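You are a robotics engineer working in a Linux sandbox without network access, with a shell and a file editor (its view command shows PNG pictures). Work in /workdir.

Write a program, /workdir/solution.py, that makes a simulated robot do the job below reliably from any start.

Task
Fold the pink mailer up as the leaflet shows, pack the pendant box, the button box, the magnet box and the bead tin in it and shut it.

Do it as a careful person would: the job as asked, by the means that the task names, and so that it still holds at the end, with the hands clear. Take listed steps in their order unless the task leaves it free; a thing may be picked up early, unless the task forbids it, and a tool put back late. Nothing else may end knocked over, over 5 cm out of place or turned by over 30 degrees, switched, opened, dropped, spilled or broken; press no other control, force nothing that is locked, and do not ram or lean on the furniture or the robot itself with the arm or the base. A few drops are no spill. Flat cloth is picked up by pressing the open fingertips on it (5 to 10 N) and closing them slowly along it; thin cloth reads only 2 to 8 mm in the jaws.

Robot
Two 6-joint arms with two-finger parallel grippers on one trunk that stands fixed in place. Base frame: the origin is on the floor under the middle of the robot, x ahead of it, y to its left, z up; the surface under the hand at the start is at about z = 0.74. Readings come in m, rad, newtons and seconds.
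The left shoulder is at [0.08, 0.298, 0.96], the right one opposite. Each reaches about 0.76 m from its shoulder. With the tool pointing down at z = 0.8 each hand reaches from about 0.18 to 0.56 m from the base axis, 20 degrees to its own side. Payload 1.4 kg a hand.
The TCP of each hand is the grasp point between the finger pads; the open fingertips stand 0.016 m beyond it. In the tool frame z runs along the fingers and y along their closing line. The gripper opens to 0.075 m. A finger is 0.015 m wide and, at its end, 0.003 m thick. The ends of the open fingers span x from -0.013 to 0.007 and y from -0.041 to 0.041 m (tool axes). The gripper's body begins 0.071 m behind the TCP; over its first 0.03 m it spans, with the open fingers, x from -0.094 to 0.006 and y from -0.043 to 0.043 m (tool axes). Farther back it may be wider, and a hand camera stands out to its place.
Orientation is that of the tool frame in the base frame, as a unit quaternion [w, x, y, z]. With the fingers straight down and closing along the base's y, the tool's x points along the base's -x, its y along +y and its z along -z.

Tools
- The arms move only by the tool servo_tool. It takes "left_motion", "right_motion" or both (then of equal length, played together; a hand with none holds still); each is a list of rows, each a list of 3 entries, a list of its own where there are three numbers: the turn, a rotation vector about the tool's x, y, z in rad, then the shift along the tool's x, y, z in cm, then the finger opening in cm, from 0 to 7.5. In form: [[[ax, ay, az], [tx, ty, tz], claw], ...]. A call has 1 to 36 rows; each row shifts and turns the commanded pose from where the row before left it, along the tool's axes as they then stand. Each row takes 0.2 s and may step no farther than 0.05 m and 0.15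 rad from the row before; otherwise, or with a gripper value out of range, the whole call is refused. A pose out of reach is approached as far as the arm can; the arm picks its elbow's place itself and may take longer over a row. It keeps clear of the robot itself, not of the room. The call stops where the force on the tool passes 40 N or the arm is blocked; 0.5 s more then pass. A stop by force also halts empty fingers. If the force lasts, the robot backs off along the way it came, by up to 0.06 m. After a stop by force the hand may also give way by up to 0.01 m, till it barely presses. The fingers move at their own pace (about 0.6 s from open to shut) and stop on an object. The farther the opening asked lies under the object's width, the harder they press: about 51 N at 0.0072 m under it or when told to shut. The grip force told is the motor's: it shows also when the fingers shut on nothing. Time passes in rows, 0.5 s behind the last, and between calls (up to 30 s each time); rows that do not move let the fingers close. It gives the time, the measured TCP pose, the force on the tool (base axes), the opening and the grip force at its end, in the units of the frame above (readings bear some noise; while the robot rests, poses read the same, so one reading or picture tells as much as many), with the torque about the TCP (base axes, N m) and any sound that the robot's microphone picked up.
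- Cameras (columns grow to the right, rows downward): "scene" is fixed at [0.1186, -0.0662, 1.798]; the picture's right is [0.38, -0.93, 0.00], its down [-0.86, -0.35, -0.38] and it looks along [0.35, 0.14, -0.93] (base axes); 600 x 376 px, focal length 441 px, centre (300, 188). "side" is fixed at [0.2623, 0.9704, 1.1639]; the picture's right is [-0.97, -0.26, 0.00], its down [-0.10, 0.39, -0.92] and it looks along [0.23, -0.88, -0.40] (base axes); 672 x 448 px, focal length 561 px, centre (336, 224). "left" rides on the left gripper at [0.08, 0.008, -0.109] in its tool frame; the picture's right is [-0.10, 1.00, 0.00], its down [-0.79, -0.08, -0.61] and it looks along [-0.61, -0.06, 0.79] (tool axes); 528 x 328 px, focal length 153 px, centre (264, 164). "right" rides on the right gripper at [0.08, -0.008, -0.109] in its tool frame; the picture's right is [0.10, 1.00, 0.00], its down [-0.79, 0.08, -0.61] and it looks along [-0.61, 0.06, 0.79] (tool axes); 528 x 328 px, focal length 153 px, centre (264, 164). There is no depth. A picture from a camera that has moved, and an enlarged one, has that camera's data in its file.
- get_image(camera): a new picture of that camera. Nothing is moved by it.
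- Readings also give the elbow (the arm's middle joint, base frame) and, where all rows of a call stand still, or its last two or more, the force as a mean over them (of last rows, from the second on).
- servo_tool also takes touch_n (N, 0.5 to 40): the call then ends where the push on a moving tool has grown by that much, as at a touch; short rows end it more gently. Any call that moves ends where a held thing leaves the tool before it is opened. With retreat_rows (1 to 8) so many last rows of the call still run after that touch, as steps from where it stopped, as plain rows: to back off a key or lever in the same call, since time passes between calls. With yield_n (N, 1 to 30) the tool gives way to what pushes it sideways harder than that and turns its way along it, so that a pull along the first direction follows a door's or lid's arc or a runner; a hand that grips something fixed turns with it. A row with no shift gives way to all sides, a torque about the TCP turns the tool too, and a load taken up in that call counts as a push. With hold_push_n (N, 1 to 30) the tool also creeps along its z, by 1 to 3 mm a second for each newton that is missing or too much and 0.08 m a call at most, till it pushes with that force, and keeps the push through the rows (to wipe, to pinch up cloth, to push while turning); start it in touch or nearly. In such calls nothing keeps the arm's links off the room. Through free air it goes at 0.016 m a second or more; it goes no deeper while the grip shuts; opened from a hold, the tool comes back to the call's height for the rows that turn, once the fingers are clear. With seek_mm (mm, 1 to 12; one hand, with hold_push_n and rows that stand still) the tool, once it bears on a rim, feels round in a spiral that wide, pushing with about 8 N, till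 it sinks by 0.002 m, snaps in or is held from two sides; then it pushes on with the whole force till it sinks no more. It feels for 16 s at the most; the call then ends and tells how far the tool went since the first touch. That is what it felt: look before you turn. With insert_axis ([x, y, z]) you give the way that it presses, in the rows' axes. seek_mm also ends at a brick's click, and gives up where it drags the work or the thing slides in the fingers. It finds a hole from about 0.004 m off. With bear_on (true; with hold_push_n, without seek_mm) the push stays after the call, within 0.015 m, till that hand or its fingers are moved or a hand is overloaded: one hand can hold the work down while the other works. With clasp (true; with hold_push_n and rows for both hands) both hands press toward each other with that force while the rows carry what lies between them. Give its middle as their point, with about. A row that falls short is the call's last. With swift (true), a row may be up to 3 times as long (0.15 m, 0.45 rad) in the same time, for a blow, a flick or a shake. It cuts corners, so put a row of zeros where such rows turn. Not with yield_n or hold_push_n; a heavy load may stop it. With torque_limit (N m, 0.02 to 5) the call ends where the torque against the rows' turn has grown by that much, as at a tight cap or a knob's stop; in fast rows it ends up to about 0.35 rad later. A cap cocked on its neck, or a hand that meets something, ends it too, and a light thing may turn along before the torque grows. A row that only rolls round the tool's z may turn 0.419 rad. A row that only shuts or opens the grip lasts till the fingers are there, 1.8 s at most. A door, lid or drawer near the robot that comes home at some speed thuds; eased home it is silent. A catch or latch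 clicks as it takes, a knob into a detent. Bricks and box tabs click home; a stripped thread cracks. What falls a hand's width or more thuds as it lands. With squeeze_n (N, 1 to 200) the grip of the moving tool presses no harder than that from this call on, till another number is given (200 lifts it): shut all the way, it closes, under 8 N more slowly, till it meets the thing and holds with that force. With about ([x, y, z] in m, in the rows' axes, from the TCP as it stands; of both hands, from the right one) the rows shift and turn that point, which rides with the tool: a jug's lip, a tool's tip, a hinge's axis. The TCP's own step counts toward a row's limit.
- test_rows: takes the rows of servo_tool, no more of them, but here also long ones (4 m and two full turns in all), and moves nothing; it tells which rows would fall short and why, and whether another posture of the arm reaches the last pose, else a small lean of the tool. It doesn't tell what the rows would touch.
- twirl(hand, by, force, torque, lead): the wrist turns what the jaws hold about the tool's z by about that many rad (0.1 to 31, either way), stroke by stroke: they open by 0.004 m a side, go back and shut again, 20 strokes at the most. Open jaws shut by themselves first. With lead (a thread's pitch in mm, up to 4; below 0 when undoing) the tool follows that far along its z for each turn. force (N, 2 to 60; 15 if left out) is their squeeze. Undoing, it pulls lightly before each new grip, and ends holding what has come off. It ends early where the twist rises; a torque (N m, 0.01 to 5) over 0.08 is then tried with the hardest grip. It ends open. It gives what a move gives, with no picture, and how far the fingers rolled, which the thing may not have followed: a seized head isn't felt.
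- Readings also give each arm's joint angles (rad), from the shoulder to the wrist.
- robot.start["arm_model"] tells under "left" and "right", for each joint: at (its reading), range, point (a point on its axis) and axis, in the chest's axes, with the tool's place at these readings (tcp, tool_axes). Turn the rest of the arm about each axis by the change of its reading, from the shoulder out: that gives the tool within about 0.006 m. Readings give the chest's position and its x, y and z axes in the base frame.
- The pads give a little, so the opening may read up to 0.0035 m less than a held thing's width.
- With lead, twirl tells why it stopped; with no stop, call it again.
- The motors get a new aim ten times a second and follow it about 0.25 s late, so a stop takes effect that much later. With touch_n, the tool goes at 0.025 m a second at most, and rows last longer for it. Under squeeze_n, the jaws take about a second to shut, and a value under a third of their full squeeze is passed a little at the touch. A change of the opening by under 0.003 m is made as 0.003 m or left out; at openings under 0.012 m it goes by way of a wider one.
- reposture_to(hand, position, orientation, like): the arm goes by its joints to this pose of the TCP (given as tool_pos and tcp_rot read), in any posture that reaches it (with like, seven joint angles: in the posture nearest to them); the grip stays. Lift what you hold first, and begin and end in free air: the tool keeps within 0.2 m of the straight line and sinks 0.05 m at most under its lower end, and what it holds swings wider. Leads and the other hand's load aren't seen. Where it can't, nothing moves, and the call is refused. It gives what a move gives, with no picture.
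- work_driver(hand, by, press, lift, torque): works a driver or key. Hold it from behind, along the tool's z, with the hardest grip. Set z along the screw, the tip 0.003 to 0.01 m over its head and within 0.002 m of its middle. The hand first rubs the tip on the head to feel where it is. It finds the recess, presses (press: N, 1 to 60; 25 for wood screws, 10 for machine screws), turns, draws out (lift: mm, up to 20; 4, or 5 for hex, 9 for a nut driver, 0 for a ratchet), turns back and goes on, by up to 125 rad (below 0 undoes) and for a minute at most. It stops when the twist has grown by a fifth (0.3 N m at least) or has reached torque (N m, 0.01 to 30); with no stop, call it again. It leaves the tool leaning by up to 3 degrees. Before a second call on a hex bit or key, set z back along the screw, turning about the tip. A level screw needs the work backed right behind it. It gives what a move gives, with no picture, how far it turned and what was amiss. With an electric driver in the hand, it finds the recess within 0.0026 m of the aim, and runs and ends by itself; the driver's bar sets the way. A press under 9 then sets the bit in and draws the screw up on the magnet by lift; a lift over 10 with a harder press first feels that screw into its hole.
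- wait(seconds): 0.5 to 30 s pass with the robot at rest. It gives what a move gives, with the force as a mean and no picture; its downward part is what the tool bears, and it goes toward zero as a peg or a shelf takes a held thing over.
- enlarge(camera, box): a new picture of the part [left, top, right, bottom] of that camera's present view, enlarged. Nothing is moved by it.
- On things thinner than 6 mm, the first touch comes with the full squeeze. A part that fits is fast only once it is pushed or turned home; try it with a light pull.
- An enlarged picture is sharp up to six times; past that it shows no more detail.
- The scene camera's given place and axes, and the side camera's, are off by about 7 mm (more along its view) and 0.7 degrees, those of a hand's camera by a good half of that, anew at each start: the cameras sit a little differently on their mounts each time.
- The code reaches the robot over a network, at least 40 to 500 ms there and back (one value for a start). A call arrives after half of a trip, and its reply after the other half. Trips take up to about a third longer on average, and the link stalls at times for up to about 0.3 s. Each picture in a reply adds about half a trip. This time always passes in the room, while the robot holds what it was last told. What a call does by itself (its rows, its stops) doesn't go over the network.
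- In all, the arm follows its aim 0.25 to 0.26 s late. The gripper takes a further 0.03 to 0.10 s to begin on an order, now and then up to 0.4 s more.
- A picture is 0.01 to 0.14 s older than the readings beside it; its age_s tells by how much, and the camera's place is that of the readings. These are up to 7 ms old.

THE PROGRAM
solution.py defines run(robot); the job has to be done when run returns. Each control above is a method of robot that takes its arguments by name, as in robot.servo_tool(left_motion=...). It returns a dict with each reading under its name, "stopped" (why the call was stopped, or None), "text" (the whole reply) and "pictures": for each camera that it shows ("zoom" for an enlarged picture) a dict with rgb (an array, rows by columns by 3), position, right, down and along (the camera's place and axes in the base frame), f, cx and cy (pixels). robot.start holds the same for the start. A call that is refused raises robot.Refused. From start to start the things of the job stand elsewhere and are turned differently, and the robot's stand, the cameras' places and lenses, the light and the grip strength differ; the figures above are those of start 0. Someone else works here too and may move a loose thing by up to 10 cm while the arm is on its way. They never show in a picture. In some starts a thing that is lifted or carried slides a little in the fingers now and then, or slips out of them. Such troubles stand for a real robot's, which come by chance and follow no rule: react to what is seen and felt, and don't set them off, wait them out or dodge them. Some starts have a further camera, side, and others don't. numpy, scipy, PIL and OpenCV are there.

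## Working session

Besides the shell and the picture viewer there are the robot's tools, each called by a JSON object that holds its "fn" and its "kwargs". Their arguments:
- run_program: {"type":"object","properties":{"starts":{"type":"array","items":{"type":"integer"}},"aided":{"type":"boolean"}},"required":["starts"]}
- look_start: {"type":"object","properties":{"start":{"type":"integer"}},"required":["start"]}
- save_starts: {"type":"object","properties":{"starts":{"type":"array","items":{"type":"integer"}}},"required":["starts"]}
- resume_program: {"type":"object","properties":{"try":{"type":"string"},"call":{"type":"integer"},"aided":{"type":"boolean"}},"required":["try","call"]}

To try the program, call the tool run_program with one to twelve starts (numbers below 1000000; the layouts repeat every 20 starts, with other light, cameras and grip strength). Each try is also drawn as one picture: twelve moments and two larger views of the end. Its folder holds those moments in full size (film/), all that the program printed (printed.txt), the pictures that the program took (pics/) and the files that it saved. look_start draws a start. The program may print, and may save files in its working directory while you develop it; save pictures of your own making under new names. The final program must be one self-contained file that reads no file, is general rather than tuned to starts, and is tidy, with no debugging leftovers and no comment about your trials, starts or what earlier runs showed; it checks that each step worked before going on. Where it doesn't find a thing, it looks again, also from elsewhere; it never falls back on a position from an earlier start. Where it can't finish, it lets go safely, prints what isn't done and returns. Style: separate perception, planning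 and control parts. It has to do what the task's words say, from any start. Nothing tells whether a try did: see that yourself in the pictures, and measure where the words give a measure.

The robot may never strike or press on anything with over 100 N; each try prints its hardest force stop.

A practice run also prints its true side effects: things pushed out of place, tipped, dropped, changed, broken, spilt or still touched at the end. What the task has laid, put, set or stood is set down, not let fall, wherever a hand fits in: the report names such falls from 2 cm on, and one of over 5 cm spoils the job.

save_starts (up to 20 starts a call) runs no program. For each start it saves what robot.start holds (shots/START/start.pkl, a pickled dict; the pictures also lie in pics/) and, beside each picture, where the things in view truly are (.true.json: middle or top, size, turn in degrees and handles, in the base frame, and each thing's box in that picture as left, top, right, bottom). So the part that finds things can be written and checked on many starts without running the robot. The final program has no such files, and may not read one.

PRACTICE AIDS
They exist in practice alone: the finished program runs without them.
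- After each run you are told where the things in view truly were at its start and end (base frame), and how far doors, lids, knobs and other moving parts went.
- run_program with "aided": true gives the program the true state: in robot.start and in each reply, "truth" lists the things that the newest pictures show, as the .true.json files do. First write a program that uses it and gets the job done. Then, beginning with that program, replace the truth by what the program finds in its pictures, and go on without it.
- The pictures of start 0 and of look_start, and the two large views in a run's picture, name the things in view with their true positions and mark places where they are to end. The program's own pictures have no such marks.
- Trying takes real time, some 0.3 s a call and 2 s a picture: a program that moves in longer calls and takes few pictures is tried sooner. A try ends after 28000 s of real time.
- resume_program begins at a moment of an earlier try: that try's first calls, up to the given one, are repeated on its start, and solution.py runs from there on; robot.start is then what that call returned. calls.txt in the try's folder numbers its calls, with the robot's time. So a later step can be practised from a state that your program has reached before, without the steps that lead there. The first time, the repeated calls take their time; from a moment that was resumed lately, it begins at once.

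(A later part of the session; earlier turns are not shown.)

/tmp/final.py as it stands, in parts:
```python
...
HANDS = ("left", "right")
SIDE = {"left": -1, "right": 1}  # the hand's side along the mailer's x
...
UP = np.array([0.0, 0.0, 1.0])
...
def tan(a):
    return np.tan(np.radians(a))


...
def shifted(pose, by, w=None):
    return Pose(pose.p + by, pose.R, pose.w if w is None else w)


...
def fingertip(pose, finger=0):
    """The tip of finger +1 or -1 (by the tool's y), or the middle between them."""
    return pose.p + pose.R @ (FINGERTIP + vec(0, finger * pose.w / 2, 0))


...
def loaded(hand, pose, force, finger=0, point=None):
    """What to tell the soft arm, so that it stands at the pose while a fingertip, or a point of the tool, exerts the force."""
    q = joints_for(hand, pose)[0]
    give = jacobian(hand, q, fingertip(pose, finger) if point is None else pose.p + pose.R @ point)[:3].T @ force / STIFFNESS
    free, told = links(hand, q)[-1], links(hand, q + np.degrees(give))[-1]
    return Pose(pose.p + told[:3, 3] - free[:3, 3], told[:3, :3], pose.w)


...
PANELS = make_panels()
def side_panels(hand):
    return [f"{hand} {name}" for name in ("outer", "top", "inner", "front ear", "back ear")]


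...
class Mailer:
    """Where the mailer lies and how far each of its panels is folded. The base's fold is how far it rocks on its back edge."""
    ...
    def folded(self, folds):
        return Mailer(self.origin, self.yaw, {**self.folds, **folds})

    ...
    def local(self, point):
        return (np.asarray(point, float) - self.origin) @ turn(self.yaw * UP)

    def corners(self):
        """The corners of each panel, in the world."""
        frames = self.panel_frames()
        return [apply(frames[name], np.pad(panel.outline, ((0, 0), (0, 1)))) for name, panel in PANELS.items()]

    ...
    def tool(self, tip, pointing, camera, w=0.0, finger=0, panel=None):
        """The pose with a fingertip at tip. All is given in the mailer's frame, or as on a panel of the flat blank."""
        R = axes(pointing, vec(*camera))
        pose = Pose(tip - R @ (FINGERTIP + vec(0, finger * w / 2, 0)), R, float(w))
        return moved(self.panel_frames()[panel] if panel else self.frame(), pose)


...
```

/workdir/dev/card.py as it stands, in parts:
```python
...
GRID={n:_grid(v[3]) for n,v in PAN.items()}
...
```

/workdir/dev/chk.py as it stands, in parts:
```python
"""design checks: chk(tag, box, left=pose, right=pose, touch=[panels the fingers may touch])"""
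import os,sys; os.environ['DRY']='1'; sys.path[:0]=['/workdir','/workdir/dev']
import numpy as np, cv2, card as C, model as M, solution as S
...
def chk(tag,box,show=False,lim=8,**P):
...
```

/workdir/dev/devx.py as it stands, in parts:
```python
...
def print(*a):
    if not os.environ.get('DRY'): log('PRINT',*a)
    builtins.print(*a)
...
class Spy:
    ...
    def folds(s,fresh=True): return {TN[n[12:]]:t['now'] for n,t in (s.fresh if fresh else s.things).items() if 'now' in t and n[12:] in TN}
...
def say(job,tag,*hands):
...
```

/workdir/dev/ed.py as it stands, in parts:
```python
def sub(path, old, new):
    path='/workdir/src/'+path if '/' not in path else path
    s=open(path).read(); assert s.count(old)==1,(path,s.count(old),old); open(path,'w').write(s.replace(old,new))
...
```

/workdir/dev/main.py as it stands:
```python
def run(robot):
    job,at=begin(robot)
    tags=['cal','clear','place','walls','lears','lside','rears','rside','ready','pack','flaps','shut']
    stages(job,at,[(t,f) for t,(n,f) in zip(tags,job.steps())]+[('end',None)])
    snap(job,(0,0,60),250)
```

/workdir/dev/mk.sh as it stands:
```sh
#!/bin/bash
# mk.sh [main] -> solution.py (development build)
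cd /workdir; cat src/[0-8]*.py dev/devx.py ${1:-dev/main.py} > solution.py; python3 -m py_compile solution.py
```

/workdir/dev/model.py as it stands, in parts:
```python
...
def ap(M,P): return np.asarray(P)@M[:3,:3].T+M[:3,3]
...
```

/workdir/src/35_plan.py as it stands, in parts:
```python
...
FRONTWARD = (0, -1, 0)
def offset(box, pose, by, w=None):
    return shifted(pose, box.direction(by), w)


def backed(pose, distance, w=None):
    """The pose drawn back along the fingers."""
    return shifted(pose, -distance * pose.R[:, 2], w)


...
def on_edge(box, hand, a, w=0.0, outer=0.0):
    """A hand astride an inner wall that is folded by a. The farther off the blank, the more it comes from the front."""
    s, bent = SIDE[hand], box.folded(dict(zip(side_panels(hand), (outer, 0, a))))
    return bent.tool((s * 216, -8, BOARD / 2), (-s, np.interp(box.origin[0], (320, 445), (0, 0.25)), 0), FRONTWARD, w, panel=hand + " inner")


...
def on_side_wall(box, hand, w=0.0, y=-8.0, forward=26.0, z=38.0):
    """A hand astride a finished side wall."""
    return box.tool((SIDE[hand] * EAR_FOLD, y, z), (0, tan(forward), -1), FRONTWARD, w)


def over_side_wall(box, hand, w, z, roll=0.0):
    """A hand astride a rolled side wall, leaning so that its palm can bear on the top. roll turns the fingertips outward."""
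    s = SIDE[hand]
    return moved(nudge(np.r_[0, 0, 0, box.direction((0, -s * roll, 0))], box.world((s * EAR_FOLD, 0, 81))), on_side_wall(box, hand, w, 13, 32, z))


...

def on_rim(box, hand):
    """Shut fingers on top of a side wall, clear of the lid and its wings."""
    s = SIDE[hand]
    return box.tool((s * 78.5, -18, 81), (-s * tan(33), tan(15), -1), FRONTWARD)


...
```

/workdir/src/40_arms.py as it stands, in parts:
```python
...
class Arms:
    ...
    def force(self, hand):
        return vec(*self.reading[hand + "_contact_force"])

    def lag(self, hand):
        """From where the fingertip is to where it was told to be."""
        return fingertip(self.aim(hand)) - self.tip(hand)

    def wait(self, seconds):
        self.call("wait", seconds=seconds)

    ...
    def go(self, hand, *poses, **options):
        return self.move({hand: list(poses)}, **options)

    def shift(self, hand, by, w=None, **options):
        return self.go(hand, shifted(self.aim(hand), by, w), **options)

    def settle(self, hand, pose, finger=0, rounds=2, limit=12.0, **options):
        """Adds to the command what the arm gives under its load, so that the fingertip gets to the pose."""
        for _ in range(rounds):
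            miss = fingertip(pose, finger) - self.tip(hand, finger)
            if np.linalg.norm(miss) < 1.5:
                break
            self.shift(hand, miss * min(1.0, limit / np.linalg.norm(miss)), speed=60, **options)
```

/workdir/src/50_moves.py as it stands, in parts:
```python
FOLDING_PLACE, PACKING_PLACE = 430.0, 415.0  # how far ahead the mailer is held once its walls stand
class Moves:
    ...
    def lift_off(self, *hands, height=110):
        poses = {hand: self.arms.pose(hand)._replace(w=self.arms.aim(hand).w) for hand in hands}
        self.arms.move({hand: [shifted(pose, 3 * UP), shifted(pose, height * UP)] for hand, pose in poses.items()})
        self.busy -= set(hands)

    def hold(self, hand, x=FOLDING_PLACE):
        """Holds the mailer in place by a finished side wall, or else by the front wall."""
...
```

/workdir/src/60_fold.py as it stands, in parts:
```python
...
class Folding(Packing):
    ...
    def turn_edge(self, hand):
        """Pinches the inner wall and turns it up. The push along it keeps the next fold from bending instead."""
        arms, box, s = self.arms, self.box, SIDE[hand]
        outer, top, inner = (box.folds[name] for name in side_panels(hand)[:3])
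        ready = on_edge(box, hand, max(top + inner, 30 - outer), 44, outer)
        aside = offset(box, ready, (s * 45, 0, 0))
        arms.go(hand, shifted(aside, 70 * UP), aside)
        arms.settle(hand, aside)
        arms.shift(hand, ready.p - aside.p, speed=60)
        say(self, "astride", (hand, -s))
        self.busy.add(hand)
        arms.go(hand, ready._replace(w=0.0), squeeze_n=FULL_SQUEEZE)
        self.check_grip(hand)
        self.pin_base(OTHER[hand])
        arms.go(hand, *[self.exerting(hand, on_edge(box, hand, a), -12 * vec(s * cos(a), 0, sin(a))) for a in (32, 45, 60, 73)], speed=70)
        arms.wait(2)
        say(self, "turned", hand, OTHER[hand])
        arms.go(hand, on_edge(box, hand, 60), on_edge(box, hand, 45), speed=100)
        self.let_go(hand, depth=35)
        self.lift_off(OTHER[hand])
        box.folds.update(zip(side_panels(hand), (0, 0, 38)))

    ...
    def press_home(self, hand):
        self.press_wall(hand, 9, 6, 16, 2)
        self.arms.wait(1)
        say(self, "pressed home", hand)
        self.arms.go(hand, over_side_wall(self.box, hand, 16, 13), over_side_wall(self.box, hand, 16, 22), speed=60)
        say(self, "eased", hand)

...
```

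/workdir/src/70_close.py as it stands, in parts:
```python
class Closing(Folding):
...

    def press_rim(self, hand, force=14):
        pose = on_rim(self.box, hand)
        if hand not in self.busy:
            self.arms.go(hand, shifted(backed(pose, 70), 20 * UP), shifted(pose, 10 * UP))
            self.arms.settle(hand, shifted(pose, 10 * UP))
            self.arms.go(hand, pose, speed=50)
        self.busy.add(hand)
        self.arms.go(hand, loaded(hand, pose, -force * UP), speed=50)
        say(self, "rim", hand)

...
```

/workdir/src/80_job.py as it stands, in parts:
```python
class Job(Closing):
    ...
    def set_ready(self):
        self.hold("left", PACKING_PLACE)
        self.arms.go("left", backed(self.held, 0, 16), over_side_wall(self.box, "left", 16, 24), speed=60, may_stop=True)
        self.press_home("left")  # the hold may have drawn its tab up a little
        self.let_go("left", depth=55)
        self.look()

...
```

```bash
cd /workdir; cat > /tmp/e.py <<'E'
import sys; sys.path.insert(0,'/workdir/dev')
from ed import sub
sub('src/60_fold.py','''        ready = on_edge(box, hand, max(top + inner, 30 - outer), 44, outer)
        aside = offset(box, ready, (s * 45, 0, 0))
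        arms.go(hand, shifted(aside, 70 * UP), aside)
        arms.settle(hand, aside)
''','''        w = np.interp(outer + top + inner, (11, 17), (43, 35))  # the lower finger passes between the table and the edge
        ready = on_edge(box, hand, max(top + inner, 30 - outer), w, outer)
        aside = offset(box, ready, (s * 45, 0, 0))
        arms.go(hand, shifted(aside, 70 * UP), aside)
        arms.settle(hand, aside)
        say(self, "beside", (hand, -s))
        if arms.force(hand)[2] > 4:  # a fingertip that bears on the table would dig in
            arms.shift(hand, (2 - arms.lag(hand)[2]) * UP)
''')
sub('src/80_job.py','''        self.hold("left", PACKING_PLACE)
''','''        """Sets the mailer square for packing, and presses both side walls home once more."""
        self.hold("left", PACKING_PLACE)
        self.press_rim("right")
        self.arms.wait(1)
        say(self, "pressed rim", "right")
        self.lift_off("right")
        say(self, "pressed, off", "right")
''')
sub('src/80_job.py','''        self.press_home("left")  # the hold may have drawn its tab up a little
''','''        self.press_home("left")
''')
E
cat dev/ed.py; python3 /tmp/e.py; echo end > dev/stop; dev/mk.sh; cat > /tmp/a.py <<'E'
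import sys; sys.path[:0]=['/workdir/dev']
from chk import *
f={n:90 for h in HANDS for n in side_panels(h)}; f.update(front=89,back=89)
b=Mailer((415,0,740),-90,f)
L=on_side_wall(b,'left',0,12,46); R=on_rim(b,'right')
chk('rim',b,left=L,right=R); chk('rimload',b,left=L,right=loaded('right',R,-14*UP)); chk('above',b,left=L,right=shifted(backed(R,70),20*UP)); chk('off',b,left=L,right=shifted(R,110*UP))
chk('off2',b,left=over_side_wall(b,'left',16,9),right=shifted(R,110*UP)); chk('off3',b,left=shifted(backed(over_side_wall(b,'left',16,22),60,36),45*UP),right=shifted(R,110*UP))
E
python3 /tmp/a.py
```

```text
def sub(path, old, new):
    path='/workdir/src/'+path if '/' not in path else path
    s=open(path).read(); assert s.count(old)==1,(path,s.count(old),old); open(path,'w').write(s.replace(old,new))
def cut(path, a, b, new):
    path='/workdir/src/'+path if '/' not in path else path
    s=open(path).read(); i=s.index(a); j=s.index(b,i) if b else len(s); open(path,'w').write(s[:i]+new+s[j:])
rim |l LFE:f+=-2 LBE:f+=-2 LOW:f+=-5 LWT:f+=-5 LIW:f-=-5 |r RFE:f-=3 RLW:f-=-1 ROW:f-=0 RWT:f-=-1 RIW:f+=1
rimload |l LFE:f+=-2 LBE:f+=-2 LOW:f+=-5 LWT:f+=-5 LIW:f-=-5 |r RLW:tool=11
above |l LFE:f+=-2 LBE:f+=-2 LOW:f+=-5 LWT:f+=-5 LIW:f-=-5 |r
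off |l LFE:f+=-2 LBE:f+=-2 LOW:f+=-5 LWT:f+=-5 LIW:f-=-5 |r
off2 |l flow6 B:f-=2 L:f-=-1 LLW:f+=-1 LOW:f+=3 LWT:f+=3 LIW:f-=3 L:tool=7 LFE:tool=3 LLW:tool=7 LOW:tool=1 LWT:tool=1 LIW:tool=1 |r
off3 |l |r
```

```bash
cd /workdir; grep -n "KEY" dev/dry.py | head -3; grep -n "def frames" -A14 dev/card.py; grep -n "def clear" -A12 dev/card.py
```

```text
7:KEY={'front':'FW','back':'BW','lid':'L','tuck':'TF'}
9:    k=h[0].upper(); KEY.update({h+' front ear':k+'FE',h+' back ear':k+'BE',h+' wing':k+'LW',h+' outer':k+'OW',h+' top':k+'WT',h+' inner':k+'IW'})
13:    return C.frames({KEY[n]:v for n,v in f.items() if n in KEY},T0)
19:def frames(ang,T0=np.eye(4)):
20-    F={}
21-    for n,(par,p,d,_) in PAN.items():
22-        if par is None: F[n]=T0; continue
23-        R=rv(np.array([d[1],-d[0],0])*rad(ang.get(n,0))); c=np.array([p[0],p[1],1.5])/1000
24-        F[n]=F[par]@T(R,c-R@c)
25-    return F
26-def _grid(P,step=4):
27-    P=np.array(P,float); o=[a+(b-a)*t for a,b in zip(P,np.roll(P,-1,0)) for t in np.linspace(0,1,int(np.linalg.norm(b-a)/2)+2)]
28-    o+=[(x,y) for x in np.arange(P[:,0].min(),P[:,0].max(),step) for y in np.arange(P[:,1].min(),P[:,1].max(),step) if cv2.pointPolygonTest(P.astype(np.float32),(float(x),float(y)),False)>0]
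29-    return np.c_[np.array(o),np.full(len(o),1.5)]/1000
30-GRID={n:_grid(v[3]) for n,v in PAN.items()}
31-def clear(B,F,only=None):
32-    """distance from the arm's bodies to each panel's surface"""
33-    o={}
31:def clear(B,F,only=None):
32-    """distance from the arm's bodies to each panel's surface"""
33-    o={}
34-    for n in (only or F):
35-        P=ap(F[n],GRID[n]); best=(.05,None)
36-        for k,s,Tb in B:
37-            Q=ap(np.linalg.inv(Tb),P); Q=Q[np.linalg.norm(Q-s.c,axis=1)<s.r+.05]
38-            if len(Q): best=min(best,(float(s.sd(Q).min())-.0015,k),key=lambda t:t[0])
39-        o[n]=best
40-    return o
41-def lowest(B): return min((float(ap(Tb,s.P)[:,2].min()),k) for k,s,Tb in B)
42-def cam(pos,at,f=700,W=600,H=450,up=(0,0,1)):
43-    a=unit(np.array(at)-pos); r=unit(np.cross(a,up)); return dict(position=np.array(pos,float),along=a,right=r,down=np.cross(a,r),f=f,cx=W/2,cy=H/2,size=(H,W))
```

```bash
cd /workdir; cat >> /tmp/a.py <<'E'
print(b.folds); F=FF(b); print({k:(M.ap(F[k],C.GRID[k]).mean(0)*1000).round() for k in ('L','RLW','BW')}); print(b.local(fingertip(R)), [c.mean(0) for n,c in zip(PANELS,b.corners()) if n in('lid','right wing')])
E
python3 /tmp/a.py | tail -3; grep -n "PAN" dev/card.py | head
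```

```text
{'base': 0.0, 'front': 89, 'back': 89, 'lid': 0.0, 'tuck': 0.0, 'left front ear': 90, 'left back ear': 90, 'left wing': 0.0, 'left outer': 90, 'left top': 90, 'left inner': 90, 'right front ear': 90, 'right back ear': 90, 'right wing': 0.0, 'right outer': 90, 'right top': 90, 'right inner': 90}
{'L': array([469.,  -1., 869.]), 'RLW': array([ 469., -101.,  868.]), 'BW': array([467.,  -1., 781.])}
[ 78.5 -18.   81. ] [array([470.2,   0. , 868.4]), array([ 470. , -105.9,  853.6])]
8:PAN={'B':(None,None,None,sym([(83.2,-51.5),(83.2,51.5)])),
14:    PAN[n+'FE']=('FW',(s*79.8,0),(s,0),mir(EAR,s,-1)); PAN[n+'BE']=('BW',(s*79.8,0),(s,0),mir(EAR,s))
15:    PAN[n+'LW']=('L',(s*72,0),(s,0),mir(WING,s))
16:    PAN[n+'OW']=('B',(s*83.2,0),(s,0),mir(symy([(83.2,53),(160.3,53)]),s))
17:    PAN[n+'WT']=(n+'OW',(s*160.3,0),(s,0),mir(symy([(160.3,53),(167.1,49)]),s))
18:    PAN[n+'IW']=(n+'WT',(s*167.1,0),(s,0),mir(symy([(167.1,48.7),(241.5,46),(241.5,9),(245,9)]),s))
21:    for n,(par,p,d,_) in PAN.items():
30:GRID={n:_grid(v[3]) for n,v in PAN.items()}
50:        P=np.array(PAN[n][3],float); p=ap(Tn,np.r_[np.c_[P,np.zeros(len(P))],np.c_[P,np.full(len(P),3)]]/1000)
```

```bash
cd /workdir; cat > /tmp/e.py <<'E'
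import sys; sys.path.insert(0,'/workdir/dev')
from ed import sub
sub('src/35_plan.py','''def on_rim(box, hand):
    """Shut fingers on top of a side wall, clear of the lid and its wings."""
    s = SIDE[hand]
    return box.tool((s * 78.5, -18, 81), (-s * tan(33), tan(15), -1), FRONTWARD)''','''def on_rim(box, hand):
    """Shut fingers on top of a side wall, clear of the lid and of its wing, be that flat or folded."""
    s = SIDE[hand]
    y, forward = (-18, 15) if box.folds[hand + " wing"] > 45 else (-27, 23)
    return box.tool((s * 78.5, y, 81), (-s * tan(33), tan(forward), -1), FRONTWARD)''')
sub('src/70_close.py','''def press_rim(self, hand, force=14):''','''def press_rim(self, hand, force=14.0):''')
E
python3 /tmp/e.py; dev/mk.sh; python3 /tmp/a.py | head -4
```

```text
rim |l LFE:f+=-2 LBE:f+=-2 LOW:f+=-5 LWT:f+=-5 LIW:f-=-5 |r RFE:f-=1 ROW:f-=0 RWT:f-=-1 RIW:f+=0
rimload |l LFE:f+=-2 LBE:f+=-2 LOW:f+=-5 LWT:f+=-5 LIW:f-=-5 |r
above |l LFE:f+=-2 LBE:f+=-2 LOW:f+=-5 LWT:f+=-5 LIW:f-=-5 |r
off |l LFE:f+=-2 LBE:f+=-2 LOW:f+=-5 LWT:f+=-5 LIW:f-=-5 |r
```

{"fn": "run_program", "kwargs": {"starts": [118,110,109,108,115,104], "aided": true}}

```text
start 118: the program ran to its end; ended at 1215 s after 616 calls; force stops 0; side effects: none; picture: runs/095_start118/film.png
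truly, at the start (base frame, m): pink mailer middle [0.432, 0.127, 0.741], turned -76.0 degrees; pendant box middle [0.351, 0.499, 0.748], turned 153.0 degrees; pink mailer inside top [0.435, 0.128, 0.743], turned -76.0 degrees; button box middle [0.63, 0.367, 0.748], turned 38.0 degrees; magnet box middle [0.322, -0.225, 0.748], turned 149.0 degrees; bead tin middle [0.361, -0.076, 0.748], turned 33.0 degrees; pink mailer left front ear middle [0.32, 0.205, 0.741], turned to -0.0 degrees (shut 90.0, open 0.0); pink mailer left wall top middle [0.391, 0.286, 0.741], turned to 0.0 degrees (shut 90.0, open 0.0); pink mailer left outer wall middle [0.402, 0.246, 0.741], turned to -0.0 degrees (shut 90.0, open 0.0); pink mailer right front ear middle [0.371, 0.006, 0.741], turned to -0.0 degrees (shut 90.0, open 0.0); pink mailer left inner wall middle [0.381, 0.326, 0.741], turned to 0.0 degrees (shut 90.0, open 0.0); pink mailer front wall middle [0.345, 0.105, 0.741], turned to -0.0 degrees (shut 90.0, open 0.0); pink mailer left back ear middle [0.492, 0.249, 0.741], turned to 0.0 degrees (shut 90.0, open 0.0); pink mailer right outer wall middle [0.462, 0.009, 0.741], turned to -0.0 degrees (shut 90.0, open 0.0); pink mailer right wall top middle [0.472, -0.031, 0.741], turned to 0.0 degrees (shut 90.0, open 0.0); pink mailer right inner wall middle [0.482, -0.071, 0.741], turned to 0.0 degrees (shut 90.0, open 0.0)
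truly, at the end (base frame, m): pink mailer middle [0.415, 0.004, 0.741], turned -91.0 degrees; pendant box middle [0.416, 0.007, 0.751], turned 178.0 degrees; pink mailer inside top [0.419, 0.004, 0.743], turned -91.0 degrees; button box middle [0.42, 0.007, 0.766], turned -1.0 degrees; magnet box middle [0.415, 0.0, 0.782], turned 88.0 degrees; bead tin middle [0.414, 0.001, 0.797], turned -33.0 degrees; pink mailer left wall top middle [0.417, 0.085, 0.818], turned to 91.2 degrees (shut 90.0, open 0.0); pink mailer right wall top middle [0.414, -0.076, 0.818], turned to 93.0 degrees (shut 90.0, open 0.0); pink mailer left front ear middle [0.388, 0.085, 0.779], turned to 89.5 degrees (shut 90.0, open 0.0); pink mailer left outer wall middle [0.417, 0.088, 0.78], turned to 89.7 degrees (shut 90.0, open 0.0); pink mailer left inner wall middle [0.417, 0.081, 0.781], turned to 88.3 degrees (shut 90.0, open 0.0); pink mailer left lid wing middle [0.419, 0.075, 0.788], turned to 93.2 degrees (shut 90.0, open 0.0); pink mailer right front ear middle [0.385, -0.075, 0.779], turned to 89.5 degrees (shut 90.0, open 0.0); pink mailer right outer wall middle [0.414, -0.079, 0.78], turned to 89.7 degrees (shut 90.0, open 0.0); pink mailer left back ear middle [0.445, 0.084, 0.778], turned to 89.5 degrees (shut 90.0, open 0.0); pink mailer right inner wall middle [0.414, -0.072, 0.781], turned to 86.5 degrees (shut 90.0, open 0.0)
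truly, parts that move: pink mailer left front ear turns from 90 (shut) to 0 (open) degrees: -0 at the start, -53.2 to 157.3 on the way, 89.5 at the end; pink mailer left wall top turns from 90 (shut) to 0 (open) degrees: 0 at the start, -0.6 to 92.6 on the way, 91.2 at the end; pink mailer left outer wall turns from 90 (shut) to 0 (open) degrees: -0 at the start, -0.6 to 90.3 on the way, 89.7 at the end; pink mailer right front ear turns from 90 (shut) to 0 (open) degrees: -0 at the start, -53.2 to 156.6 on the way, 89.5 at the end; pink mailer left inner wall turns from 90 (shut) to 0 (open) degrees: 0 at the start, 0 to 136.8 on the way, 88.3 at the end; pink mailer front wall turns from 90 (shut) to 0 (open) degrees: -0 at the start, -0 to 155.2 on the way, 89.3 at the end; pink mailer left back ear turns from 90 (shut) to 0 (open) degrees: 0 at the start, -56.1 to 153.7 on the way, 89.5 at the end; pink mailer right outer wall turns from 90 (shut) to 0 (open) degrees: -0 at the start, -0.1 to 90.4 on the way, 89.7 at the end

start 110: the program ran to its end; ended at 983 s after 589 calls; force stops 0; side effects: none; picture: runs/095_start110/film.png
truly, at the start (base frame, m): pink mailer middle [0.457, -0.012, 0.741], turned -69.0 degrees; pendant box middle [0.395, 0.279, 0.748], turned -52.0 degrees; pink mailer inside top [0.461, -0.011, 0.743], turned -69.0 degrees; button box middle [0.541, 0.277, 0.748], turned -139.0 degrees; magnet box middle [0.673, -0.22, 0.748], turned -70.0 degrees; bead tin middle [0.489, -0.35, 0.748], turned -11.0 degrees; pink mailer left front ear middle [0.338, 0.053, 0.741], turned to -0.0 degrees (shut 90.0, open 0.0); pink mailer left wall top middle [0.399, 0.141, 0.741], turned to 0.0 degrees (shut 90.0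, open 0.0); pink mailer left outer wall middle [0.414, 0.102, 0.741], turned to -0.0 degrees (shut 90.0, open 0.0); pink mailer left inner wall middle [0.385, 0.179, 0.741], turned to 0.0 degrees (shut 90.0, open 0.0); pink mailer front wall middle [0.373, -0.044, 0.741], turned to -0.0 degrees (shut 90.0, open 0.0); pink mailer left back ear middle [0.504, 0.115, 0.741], turned to 0.0 degrees (shut 90.0, open 0.0); pink mailer right front ear middle [0.411, -0.14, 0.741], turned to -0.0 degrees (shut 90.0, open 0.0); pink mailer back wall middle [0.542, 0.019, 0.741], turned to -0.0 degrees (shut 90.0, open 0.0); pink mailer left lid wing middle [0.588, 0.144, 0.741], turned to 0.0 degrees (shut 90.0, open 0.0); pink mailer right outer wall middle [0.5, -0.127, 0.741], turned to -0.0 degrees (shut 90.0, open 0.0)
truly, at the end (base frame, m): pink mailer middle [0.398, 0.013, 0.741], turned -93.0 degrees; pendant box middle [0.393, 0.016, 0.751], turned -4.0 degrees; pink mailer inside top [0.402, 0.013, 0.743], turned -93.0 degrees; button box middle [0.394, 0.021, 0.766], turned 178.0 degrees; magnet box middle [0.398, 0.015, 0.782], turned -94.0 degrees; bead tin middle [0.395, 0.01, 0.797], turned -3.0 degrees; pink mailer left wall top middle [0.403, 0.093, 0.818], turned to 93.0 degrees (shut 90.0, open 0.0); pink mailer right wall top middle [0.394, -0.067, 0.819], turned to 89.9 degrees (shut 90.0, open 0.0); pink mailer left front ear middle [0.374, 0.095, 0.779], turned to 89.7 degrees (shut 90.0, open 0.0); pink mailer left outer wall middle [0.403, 0.097, 0.78], turned to 89.7 degrees (shut 90.0, open 0.0); pink mailer right outer wall middle [0.394, -0.07, 0.78], turned to 89.7 degrees (shut 90.0, open 0.0); pink mailer left inner wall middle [0.403,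 0.09, 0.781], turned to 86.5 degrees (shut 90.0, open 0.0); pink mailer right front ear middle [0.365, -0.065, 0.779], turned to 89.5 degrees (shut 90.0, open 0.0); pink mailer left lid wing middle [0.405, 0.083, 0.788], turned to 94.2 degrees (shut 90.0, open 0.0); pink mailer right inner wall middle [0.394, -0.063, 0.781], turned to 89.6 degrees (shut 90.0, open 0.0); pink mailer right lid wing middle [0.397, -0.057, 0.788], turned to 94.0 degrees (shut 90.0, open 0.0)
truly, parts that move: pink mailer left front ear turns from 90 (shut) to 0 (open) degrees: -0 at the start, -39.2 to 155.7 on the way, 89.7 at the end; pink mailer left wall top turns from 90 (shut) to 0 (open) degrees: 0 at the start, -0.3 to 94.9 on the way, 93 at the end; pink mailer left outer wall turns from 90 (shut) to 0 (open) degrees: -0 at the start, -0.1 to 90.4 on the way, 89.7 at the end; pink mailer left inner wall turns from 90 (shut) to 0 (open) degrees: 0 at the start, 0 to 137.5 on the way, 86.5 at the end; pink mailer front wall turns from 90 (shut) to 0 (open) degrees: -0 at the start, -0 to 151.5 on the way, 89.3 at the end; pink mailer left back ear turns from 90 (shut) to 0 (open) degrees: 0 at the start, -49.9 to 156.2 on the way, 90 at the end; pink mailer right front ear turns from 90 (shut) to 0 (open) degrees: -0 at the start, -39.1 to 160.8 on the way, 89.5 at the end; pink mailer back wall turns from 90 (shut) to 0 (open) degrees: -0 at the start, -0.6 to 154 on the way, 89.4 at the end

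start 109: the program ran to its end; ended at 998 s after 584 calls; force stops 0; side effects: none; picture: runs/095_start109/film.png
truly, at the start (base frame, m): pink mailer middle [0.355, 0.094, 0.741], turned -88.0 degrees; pendant box middle [0.263, 0.366, 0.748], turned -143.0 degrees; pink mailer inside top [0.359, 0.095, 0.743], turned -88.0 degrees; button box middle [0.464, 0.319, 0.748], turned -152.0 degrees; magnet box middle [0.356, -0.23, 0.748], turned -170.0 degrees; bead tin middle [0.523, -0.25, 0.748], turned -69.0 degrees; pink mailer left outer wall middle [0.351, 0.216, 0.741], turned to -0.0 degrees (shut 90.0, open 0.0); pink mailer left wall top middle [0.349, 0.258, 0.741], turned to 0.0 degrees (shut 90.0, open 0.0); pink mailer left front ear middle [0.263, 0.194, 0.741], turned to -0.0 degrees (shut 90.0, open 0.0); pink mailer left back ear middle [0.44, 0.2, 0.741], turned to 0.0 degrees (shut 90.0, open 0.0); pink mailer left inner wall middle [0.348, 0.299, 0.741], turned to 0.0 degrees (shut 90.0, open 0.0); pink mailer front wall middle [0.265, 0.092, 0.741], turned to -0.0 degrees (shut 90.0, open 0.0); pink mailer back wall middle [0.445, 0.097, 0.741], turned to -0.0 degrees (shut 90.0, open 0.0); pink mailer right front ear middle [0.27, -0.011, 0.741], turned to -0.0 degrees (shut 90.0, open 0.0); pink mailer right wall top middle [0.36, -0.069, 0.741], turned to 0.0 degrees (shut 90.0, open 0.0); pink mailer right outer wall middle [0.359, -0.027, 0.741], turned to -0.0 degrees (shut 90.0, open 0.0)
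truly, at the end (base frame, m): pink mailer middle [0.416, 0.013, 0.741], turned -92.0 degrees; pendant box middle [0.414, 0.018, 0.751], turned 178.0 degrees; pink mailer inside top [0.42, 0.013, 0.743], turned -92.0 degrees; button box middle [0.412, 0.017, 0.766], turned 179.0 degrees; magnet box middle [0.413, 0.013, 0.782], turned 179.0 degrees; bead tin middle [0.41, 0.014, 0.797], turned -78.0 degrees; pink mailer left wall top middle [0.418, 0.093, 0.818], turned to 90.8 degrees (shut 90.0, open 0.0); pink mailer right wall top middle [0.414, -0.067, 0.818], turned to 93.0 degrees (shut 90.0, open 0.0); pink mailer left front ear middle [0.389, 0.094, 0.779], turned to 89.5 degrees (shut 90.0, open 0.0); pink mailer left outer wall middle [0.418, 0.096, 0.78], turned to 89.7 degrees (shut 90.0, open 0.0); pink mailer right outer wall middle [0.414, -0.071, 0.78], turned to 89.7 degrees (shut 90.0, open 0.0); pink mailer right front ear middle [0.385, -0.066, 0.779], turned to 89.5 degrees (shut 90.0, open 0.0); pink mailer left inner wall middle [0.418, 0.089, 0.781], turned to 88.7 degrees (shut 90.0, open 0.0); pink mailer left lid wing middle [0.421, 0.083, 0.788], turned to 93.6 degrees (shut 90.0, open 0.0); pink mailer right inner wall middle [0.414, -0.063, 0.781], turned to 86.4 degrees (shut 90.0, open 0.0); pink mailer right lid wing middle [0.417, -0.057, 0.788], turned to 93.8 degrees (shut 90.0, open 0.0)
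truly, parts that move: pink mailer left outer wall turns from 90 (shut) to 0 (open) degrees: -0 at the start, -0.1 to 90.4 on the way, 89.7 at the end; pink mailer left wall top turns from 90 (shut) to 0 (open) degrees: 0 at the start, 0 to 94.9 on the way, 90.8 at the end; pink mailer left front ear turns from 90 (shut) to 0 (open) degrees: -0 at the start, -45 to 155.6 on the way, 89.5 at the end; pink mailer left back ear turns from 90 (shut) to 0 (open) degrees: 0 at the start, -50.7 to 156.4 on the way, 89.5 at the end; pink mailer left inner wall turns from 90 (shut) to 0 (open) degrees: 0 at the start, 0 to 136 on the way, 88.7 at the end; pink mailer front wall turns from 90 (shut) to 0 (open) degrees: -0 at the start, -0.7 to 152.9 on the way, 89.3 at the end; pink mailer back wall turns from 90 (shut) to 0 (open) degrees: -0 at the start, -0.9 to 154.3 on the way, 89.4 at the end; pink mailer right front ear turns from 90 (shut) to 0 (open) degrees: -0 at the start, -44.9 to 160.7 on the way, 89.5 at the end

start 108: the program ran to its end; ended at 866 s after 576 calls; force stops 0; side effects: none; picture: runs/095_start108/film.png
truly, at the start (base frame, m): pink mailer middle [0.408, 0.005, 0.741], turned -100.0 degrees; pendant box middle [0.561, 0.236, 0.748], turned 86.0 degrees; pink mailer inside top [0.412, 0.004, 0.743], turned -100.0 degrees; button box middle [0.403, 0.33, 0.748], turned 65.0 degrees; magnet box middle [0.493, -0.251, 0.748], turned 35.0 degrees; bead tin middle [0.327, -0.318, 0.748], turned 131.0 degrees; pink mailer right front ear middle [0.303, -0.081, 0.741], turned to -0.0 degrees (shut 90.0, open 0.0); pink mailer right wall top middle [0.38, -0.156, 0.741], turned to 0.0 degrees (shut 90.0, open 0.0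); pink mailer right outer wall middle [0.387, -0.115, 0.741], turned to -0.0 degrees (shut 90.0, open 0.0); pink mailer right inner wall middle [0.373, -0.197, 0.741], turned to 0.0 degrees (shut 90.0, open 0.0); pink mailer front wall middle [0.319, 0.021, 0.741], turned to -0.0 degrees (shut 90.0, open 0.0); pink mailer right back ear middle [0.477, -0.111, 0.741], turned to 0.0 degrees (shut 90.0, open 0.0); pink mailer back wall middle [0.497, -0.01, 0.741], turned to -0.0 degrees (shut 90.0, open 0.0); pink mailer left front ear middle [0.338, 0.122, 0.741], turned to -0.0 degrees (shut 90.0, open 0.0); pink mailer right lid wing middle [0.565, -0.124, 0.741], turned to 0.0 degrees (shut 90.0, open 0.0); pink mailer left outer wall middle [0.429, 0.125, 0.741], turned to -0.0 degrees (shut 90.0, open 0.0)
truly, at the end (base frame, m): pink mailer middle [0.409, 0.009, 0.741], turned -92.0 degrees; pendant box middle [0.404, 0.011, 0.751], turned 89.0 degrees; pink mailer inside top [0.413, 0.009, 0.743], turned -92.0 degrees; button box middle [0.405, 0.015, 0.766], turned -1.0 degrees; magnet box middle [0.402, 0.013, 0.782], turned 0.0 degrees; bead tin middle [0.401, 0.012, 0.797], turned 137.0 degrees; pink mailer left wall top middle [0.411, 0.089, 0.818], turned to 90.6 degrees (shut 90.0, open 0.0); pink mailer right wall top middle [0.407, -0.071, 0.818], turned to 90.7 degrees (shut 90.0, open 0.0); pink mailer left front ear middle [0.382, 0.09, 0.779], turned to 89.5 degrees (shut 90.0, open 0.0); pink mailer left outer wall middle [0.411, 0.093, 0.78], turned to 89.7 degrees (shut 90.0, open 0.0); pink mailer right front ear middle [0.378, -0.07, 0.779], turned to 89.5 degrees (shut 90.0, open 0.0); pink mailer right outer wall middle [0.407, -0.074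, 0.78], turned to 89.7 degrees (shut 90.0, open 0.0); pink mailer left inner wall middle [0.411, 0.086, 0.781], turned to 88.8 degrees (shut 90.0, open 0.0); pink mailer left lid wing middle [0.414, 0.079, 0.788], turned to 94.9 degrees (shut 90.0, open 0.0); pink mailer right inner wall middle [0.407, -0.067, 0.781], turned to 88.8 degrees (shut 90.0, open 0.0); pink mailer right lid wing middle [0.41, -0.061, 0.788], turned to 94.4 degrees (shut 90.0, open 0.0)
truly, parts that move: pink mailer right front ear turns from 90 (shut) to 0 (open) degrees: -0 at the start, -36.3 to 164.2 on the way, 89.5 at the end; pink mailer right wall top turns from 90 (shut) to 0 (open) degrees: 0 at the start, -1 to 92.2 on the way, 90.7 at the end; pink mailer right outer wall turns from 90 (shut) to 0 (open) degrees: -0 at the start, -0.7 to 90.4 on the way, 89.7 at the end; pink mailer right inner wall turns from 90 (shut) to 0 (open) degrees: 0 at the start, -0.1 to 138.1 on the way, 88.8 at the end; pink mailer front wall turns from 90 (shut) to 0 (open) degrees: -0 at the start, -0 to 150.7 on the way, 89.3 at the end; pink mailer right back ear turns from 90 (shut) to 0 (open) degrees: 0 at the start, -54.1 to 160 on the way, 89.6 at the end; pink mailer back wall turns from 90 (shut) to 0 (open) degrees: -0 at the start, -0.6 to 155.3 on the way, 89.4 at the end; pink mailer left front ear turns from 90 (shut) to 0 (open) degrees: -0 at the start, -36.2 to 153.2 on the way, 89.5 at the end

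start 115: the program ran to its end; ended at 915 s after 597 calls; force stops 0; side effects: none; picture: runs/095_start115/film.png
truly, at the start (base frame, m): pink mailer middle [0.4, 0.029, 0.741], turned -57.0 degrees; pendant box middle [0.395, 0.248, 0.748], turned -146.0 degrees; pink mailer inside top [0.404, 0.031, 0.743], turned -57.0 degrees; button box middle [0.416, 0.346, 0.748], turned 17.0 degrees; magnet box middle [0.648, -0.179, 0.748], turned -94.0 degrees; bead tin middle [0.695, -0.277, 0.748], turned -45.0 degrees; pink mailer left wall top middle [0.312, 0.167, 0.741], turned to 0.0 degrees (shut 90.0, open 0.0); pink mailer left outer wall middle [0.335, 0.132, 0.741], turned to -0.0 degrees (shut 90.0, open 0.0); pink mailer left inner wall middle [0.29, 0.202, 0.741], turned to 0.0 degrees (shut 90.0, open 0.0); pink mailer left back ear middle [0.419, 0.164, 0.741], turned to 0.0 degrees (shut 90.0, open 0.0); pink mailer left front ear middle [0.27, 0.068, 0.741], turned to -0.0 degrees (shut 90.0, open 0.0); pink mailer left lid wing middle [0.495, 0.209, 0.741], turned to 0.0 degrees (shut 90.0, open 0.0); pink mailer back wall middle [0.476, 0.078, 0.741], turned to -0.0 degrees (shut 90.0, open 0.0); pink mailer front wall middle [0.325, -0.019, 0.741], turned to -0.0 degrees (shut 90.0, open 0.0); pink mailer lid middle [0.551, 0.125, 0.741], turned to -0.0 degrees (shut 90.0, open 0.0); pink mailer right back ear middle [0.53, -0.01, 0.741], turned to 0.0 degrees (shut 90.0, open 0.0)
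truly, at the end (base frame, m): pink mailer middle [0.408, 0.001, 0.741], turned -92.0 degrees; pendant box middle [0.406, 0.002, 0.751], turned 177.0 degrees; pink mailer inside top [0.412, 0.001, 0.743], turned -92.0 degrees; button box middle [0.406, 0.003, 0.766], turned -2.0 degrees; magnet box middle [0.407, -0.002, 0.782], turned -91.0 degrees; bead tin middle [0.407, -0.002, 0.797], turned -19.0 degrees; pink mailer left wall top middle [0.411, 0.081, 0.818], turned to 90.5 degrees (shut 90.0, open 0.0); pink mailer right wall top middle [0.405, -0.079, 0.818], turned to 91.0 degrees (shut 90.0, open 0.0); pink mailer left front ear middle [0.382, 0.082, 0.779], turned to 89.5 degrees (shut 90.0, open 0.0); pink mailer left outer wall middle [0.411, 0.085, 0.78], turned to 89.7 degrees (shut 90.0, open 0.0); pink mailer left inner wall middle [0.411, 0.077, 0.781], turned to 89.0 degrees (shut 90.0, open 0.0); pink mailer left lid wing middle [0.413, 0.071, 0.788], turned to 95.0 degrees (shut 90.0, open 0.0); pink mailer right front ear middle [0.376, -0.078, 0.779], turned to 89.5 degrees (shut 90.0, open 0.0); pink mailer right outer wall middle [0.405, -0.082, 0.78], turned to 89.7 degrees (shut 90.0, open 0.0); pink mailer left back ear middle [0.439, 0.08, 0.778], turned to 89.5 degrees (shut 90.0, open 0.0); pink mailer right inner wall middle [0.405, -0.075, 0.781], turned to 88.4 degrees (shut 90.0, open 0.0)
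truly, parts that move: pink mailer left wall top turns from 90 (shut) to 0 (open) degrees: 0 at the start, -0.4 to 95 on the way, 90.5 at the end; pink mailer left outer wall turns from 90 (shut) to 0 (open) degrees: -0 at the start, -0.3 to 90.3 on the way, 89.7 at the end; pink mailer left inner wall turns from 90 (shut) to 0 (open) degrees: 0 at the start, 0 to 137.8 on the way, 89 at the end; pink mailer left back ear turns from 90 (shut) to 0 (open) degrees: 0 at the start, -54.1 to 156.7 on the way, 89.5 at the end; pink mailer left front ear turns from 90 (shut) to 0 (open) degrees: -0 at the start, -39.8 to 157.8 on the way, 89.5 at the end; pink mailer left lid wing turns from 90 (shut) to 0 (open) degrees: 0 at the start, 0 to 164.6 on the way, 95 at the end; pink mailer back wall turns from 90 (shut) to 0 (open) degrees: -0 at the start, -0.5 to 155.3 on the way, 89.4 at the end; pink mailer front wall turns from 90 (shut) to 0 (open) degrees: -0 at the start, -0.3 to 151.7 on the way, 89.3 at the end

start 104: the program ran to its end; ended at 880 s after 615 calls; force stops 0; side effects: none; picture: runs/095_start104/film.png
truly, at the start (base frame, m): pink mailer middle [0.469, 0.158, 0.741], turned 146.0 degrees; pendant box middle [0.276, 0.398, 0.748], turned -74.0 degrees; pink mailer inside top [0.467, 0.155, 0.743], turned 146.0 degrees; button box middle [0.514, 0.508, 0.748], turned 72.0 degrees; magnet box middle [0.318, -0.232, 0.748], turned 157.0 degrees; bead tin middle [0.479, -0.243, 0.748], turned -100.0 degrees; pink mailer right wall top middle [0.333, 0.25, 0.741], turned to 0.0 degrees (shut 90.0, open 0.0); pink mailer right outer wall middle [0.368, 0.226, 0.741], turned to -0.0 degrees (shut 90.0, open 0.0); pink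 mailer right inner wall middle [0.299, 0.272, 0.741], turned to 0.0 degrees (shut 90.0, open 0.0); pink mailer right back ear middle [0.334, 0.142, 0.741], turned to 0.0 degrees (shut 90.0, open 0.0); pink mailer tuck flap middle [0.322, -0.06, 0.741], turned to -0.0 degrees (shut 90.0, open 0.0); pink mailer right front ear middle [0.433, 0.289, 0.741], turned to -0.0 degrees (shut 90.0, open 0.0); pink mailer lid middle [0.369, 0.01, 0.741], turned to -0.0 degrees (shut 90.0, open 0.0); pink mailer right lid wing middle [0.287, 0.067, 0.741], turned to 0.0 degrees (shut 90.0, open 0.0); pink mailer back wall middle [0.419, 0.083, 0.741], turned to -0.0 degrees (shut 90.0, open 0.0); pink mailer front wall middle [0.519, 0.232, 0.741], turned to -0.0 degrees (shut 90.0, open 0.0)
truly, at the end (base frame, m): pink mailer middle [0.416, 0.009, 0.741], turned -93.0 degrees; pendant box middle [0.411, 0.01, 0.751], turned 176.0 degrees; pink mailer inside top [0.42, 0.009, 0.743], turned -93.0 degrees; button box middle [0.411, 0.009, 0.766], turned -2.0 degrees; magnet box middle [0.418, 0.005, 0.782], turned 177.0 degrees; bead tin middle [0.415, 0.005, 0.797], turned -109.0 degrees; pink mailer left wall top middle [0.42, 0.089, 0.818], turned to 91.1 degrees (shut 90.0, open 0.0); pink mailer right wall top middle [0.412, -0.071, 0.819], turned to 84.2 degrees (shut 90.0, open 0.0); pink mailer left front ear middle [0.391, 0.09, 0.779], turned to 89.5 degrees (shut 90.0, open 0.0); pink mailer left outer wall middle [0.42, 0.092, 0.78], turned to 89.7 degrees (shut 90.0, open 0.0); pink mailer right outer wall middle [0.412, -0.074, 0.78], turned to 89.7 degrees (shut 90.0, open 0.0); pink mailer left inner wall middle [0.419, 0.085, 0.781], turned to 88.3 degrees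 (shut 90.0, open 0.0); pink mailer right front ear middle [0.383, -0.07, 0.779], turned to 89.5 degrees (shut 90.0, open 0.0); pink mailer left lid wing middle [0.422, 0.079, 0.788], turned to 93.0 degrees (shut 90.0, open 0.0); pink mailer right inner wall middle [0.412, -0.067, 0.782], turned to 95.3 degrees (shut 90.0, open 0.0); pink mailer right lid wing middle [0.415, -0.062, 0.788], turned to 91.9 degrees (shut 90.0, open 0.0)
truly, parts that move: pink mailer right wall top turns from 90 (shut) to 0 (open) degrees: 0 at the start, -0.1 to 84.8 on the way, 84.2 at the end; pink mailer right outer wall turns from 90 (shut) to 0 (open) degrees: -0 at the start, -0.7 to 90.4 on the way, 89.7 at the end; pink mailer right inner wall turns from 90 (shut) to 0 (open) degrees: 0 at the start, 0 to 137.3 on the way, 95.3 at the end; pink mailer right back ear turns from 90 (shut) to 0 (open) degrees: 0 at the start, -44 to 158.5 on the way, 89.5 at the end; pink mailer tuck flap turns from 90 (shut) to 0 (open) degrees: -0 at the start, -1.1 to 120.5 on the way, 88.2 at the end; pink mailer right front ear turns from 90 (shut) to 0 (open) degrees: -0 at the start, -34.8 to 160.4 on the way, 89.5 at the end; pink mailer lid turns from 90 (shut) to 0 (open) degrees: -0 at the start, -10.2 to 91.5 on the way, 91.5 at the end; pink mailer right lid wing turns from 90 (shut) to 0 (open) degrees: 0 at the start, -1.3 to 159.4 on the way, 91.9 at the end
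```

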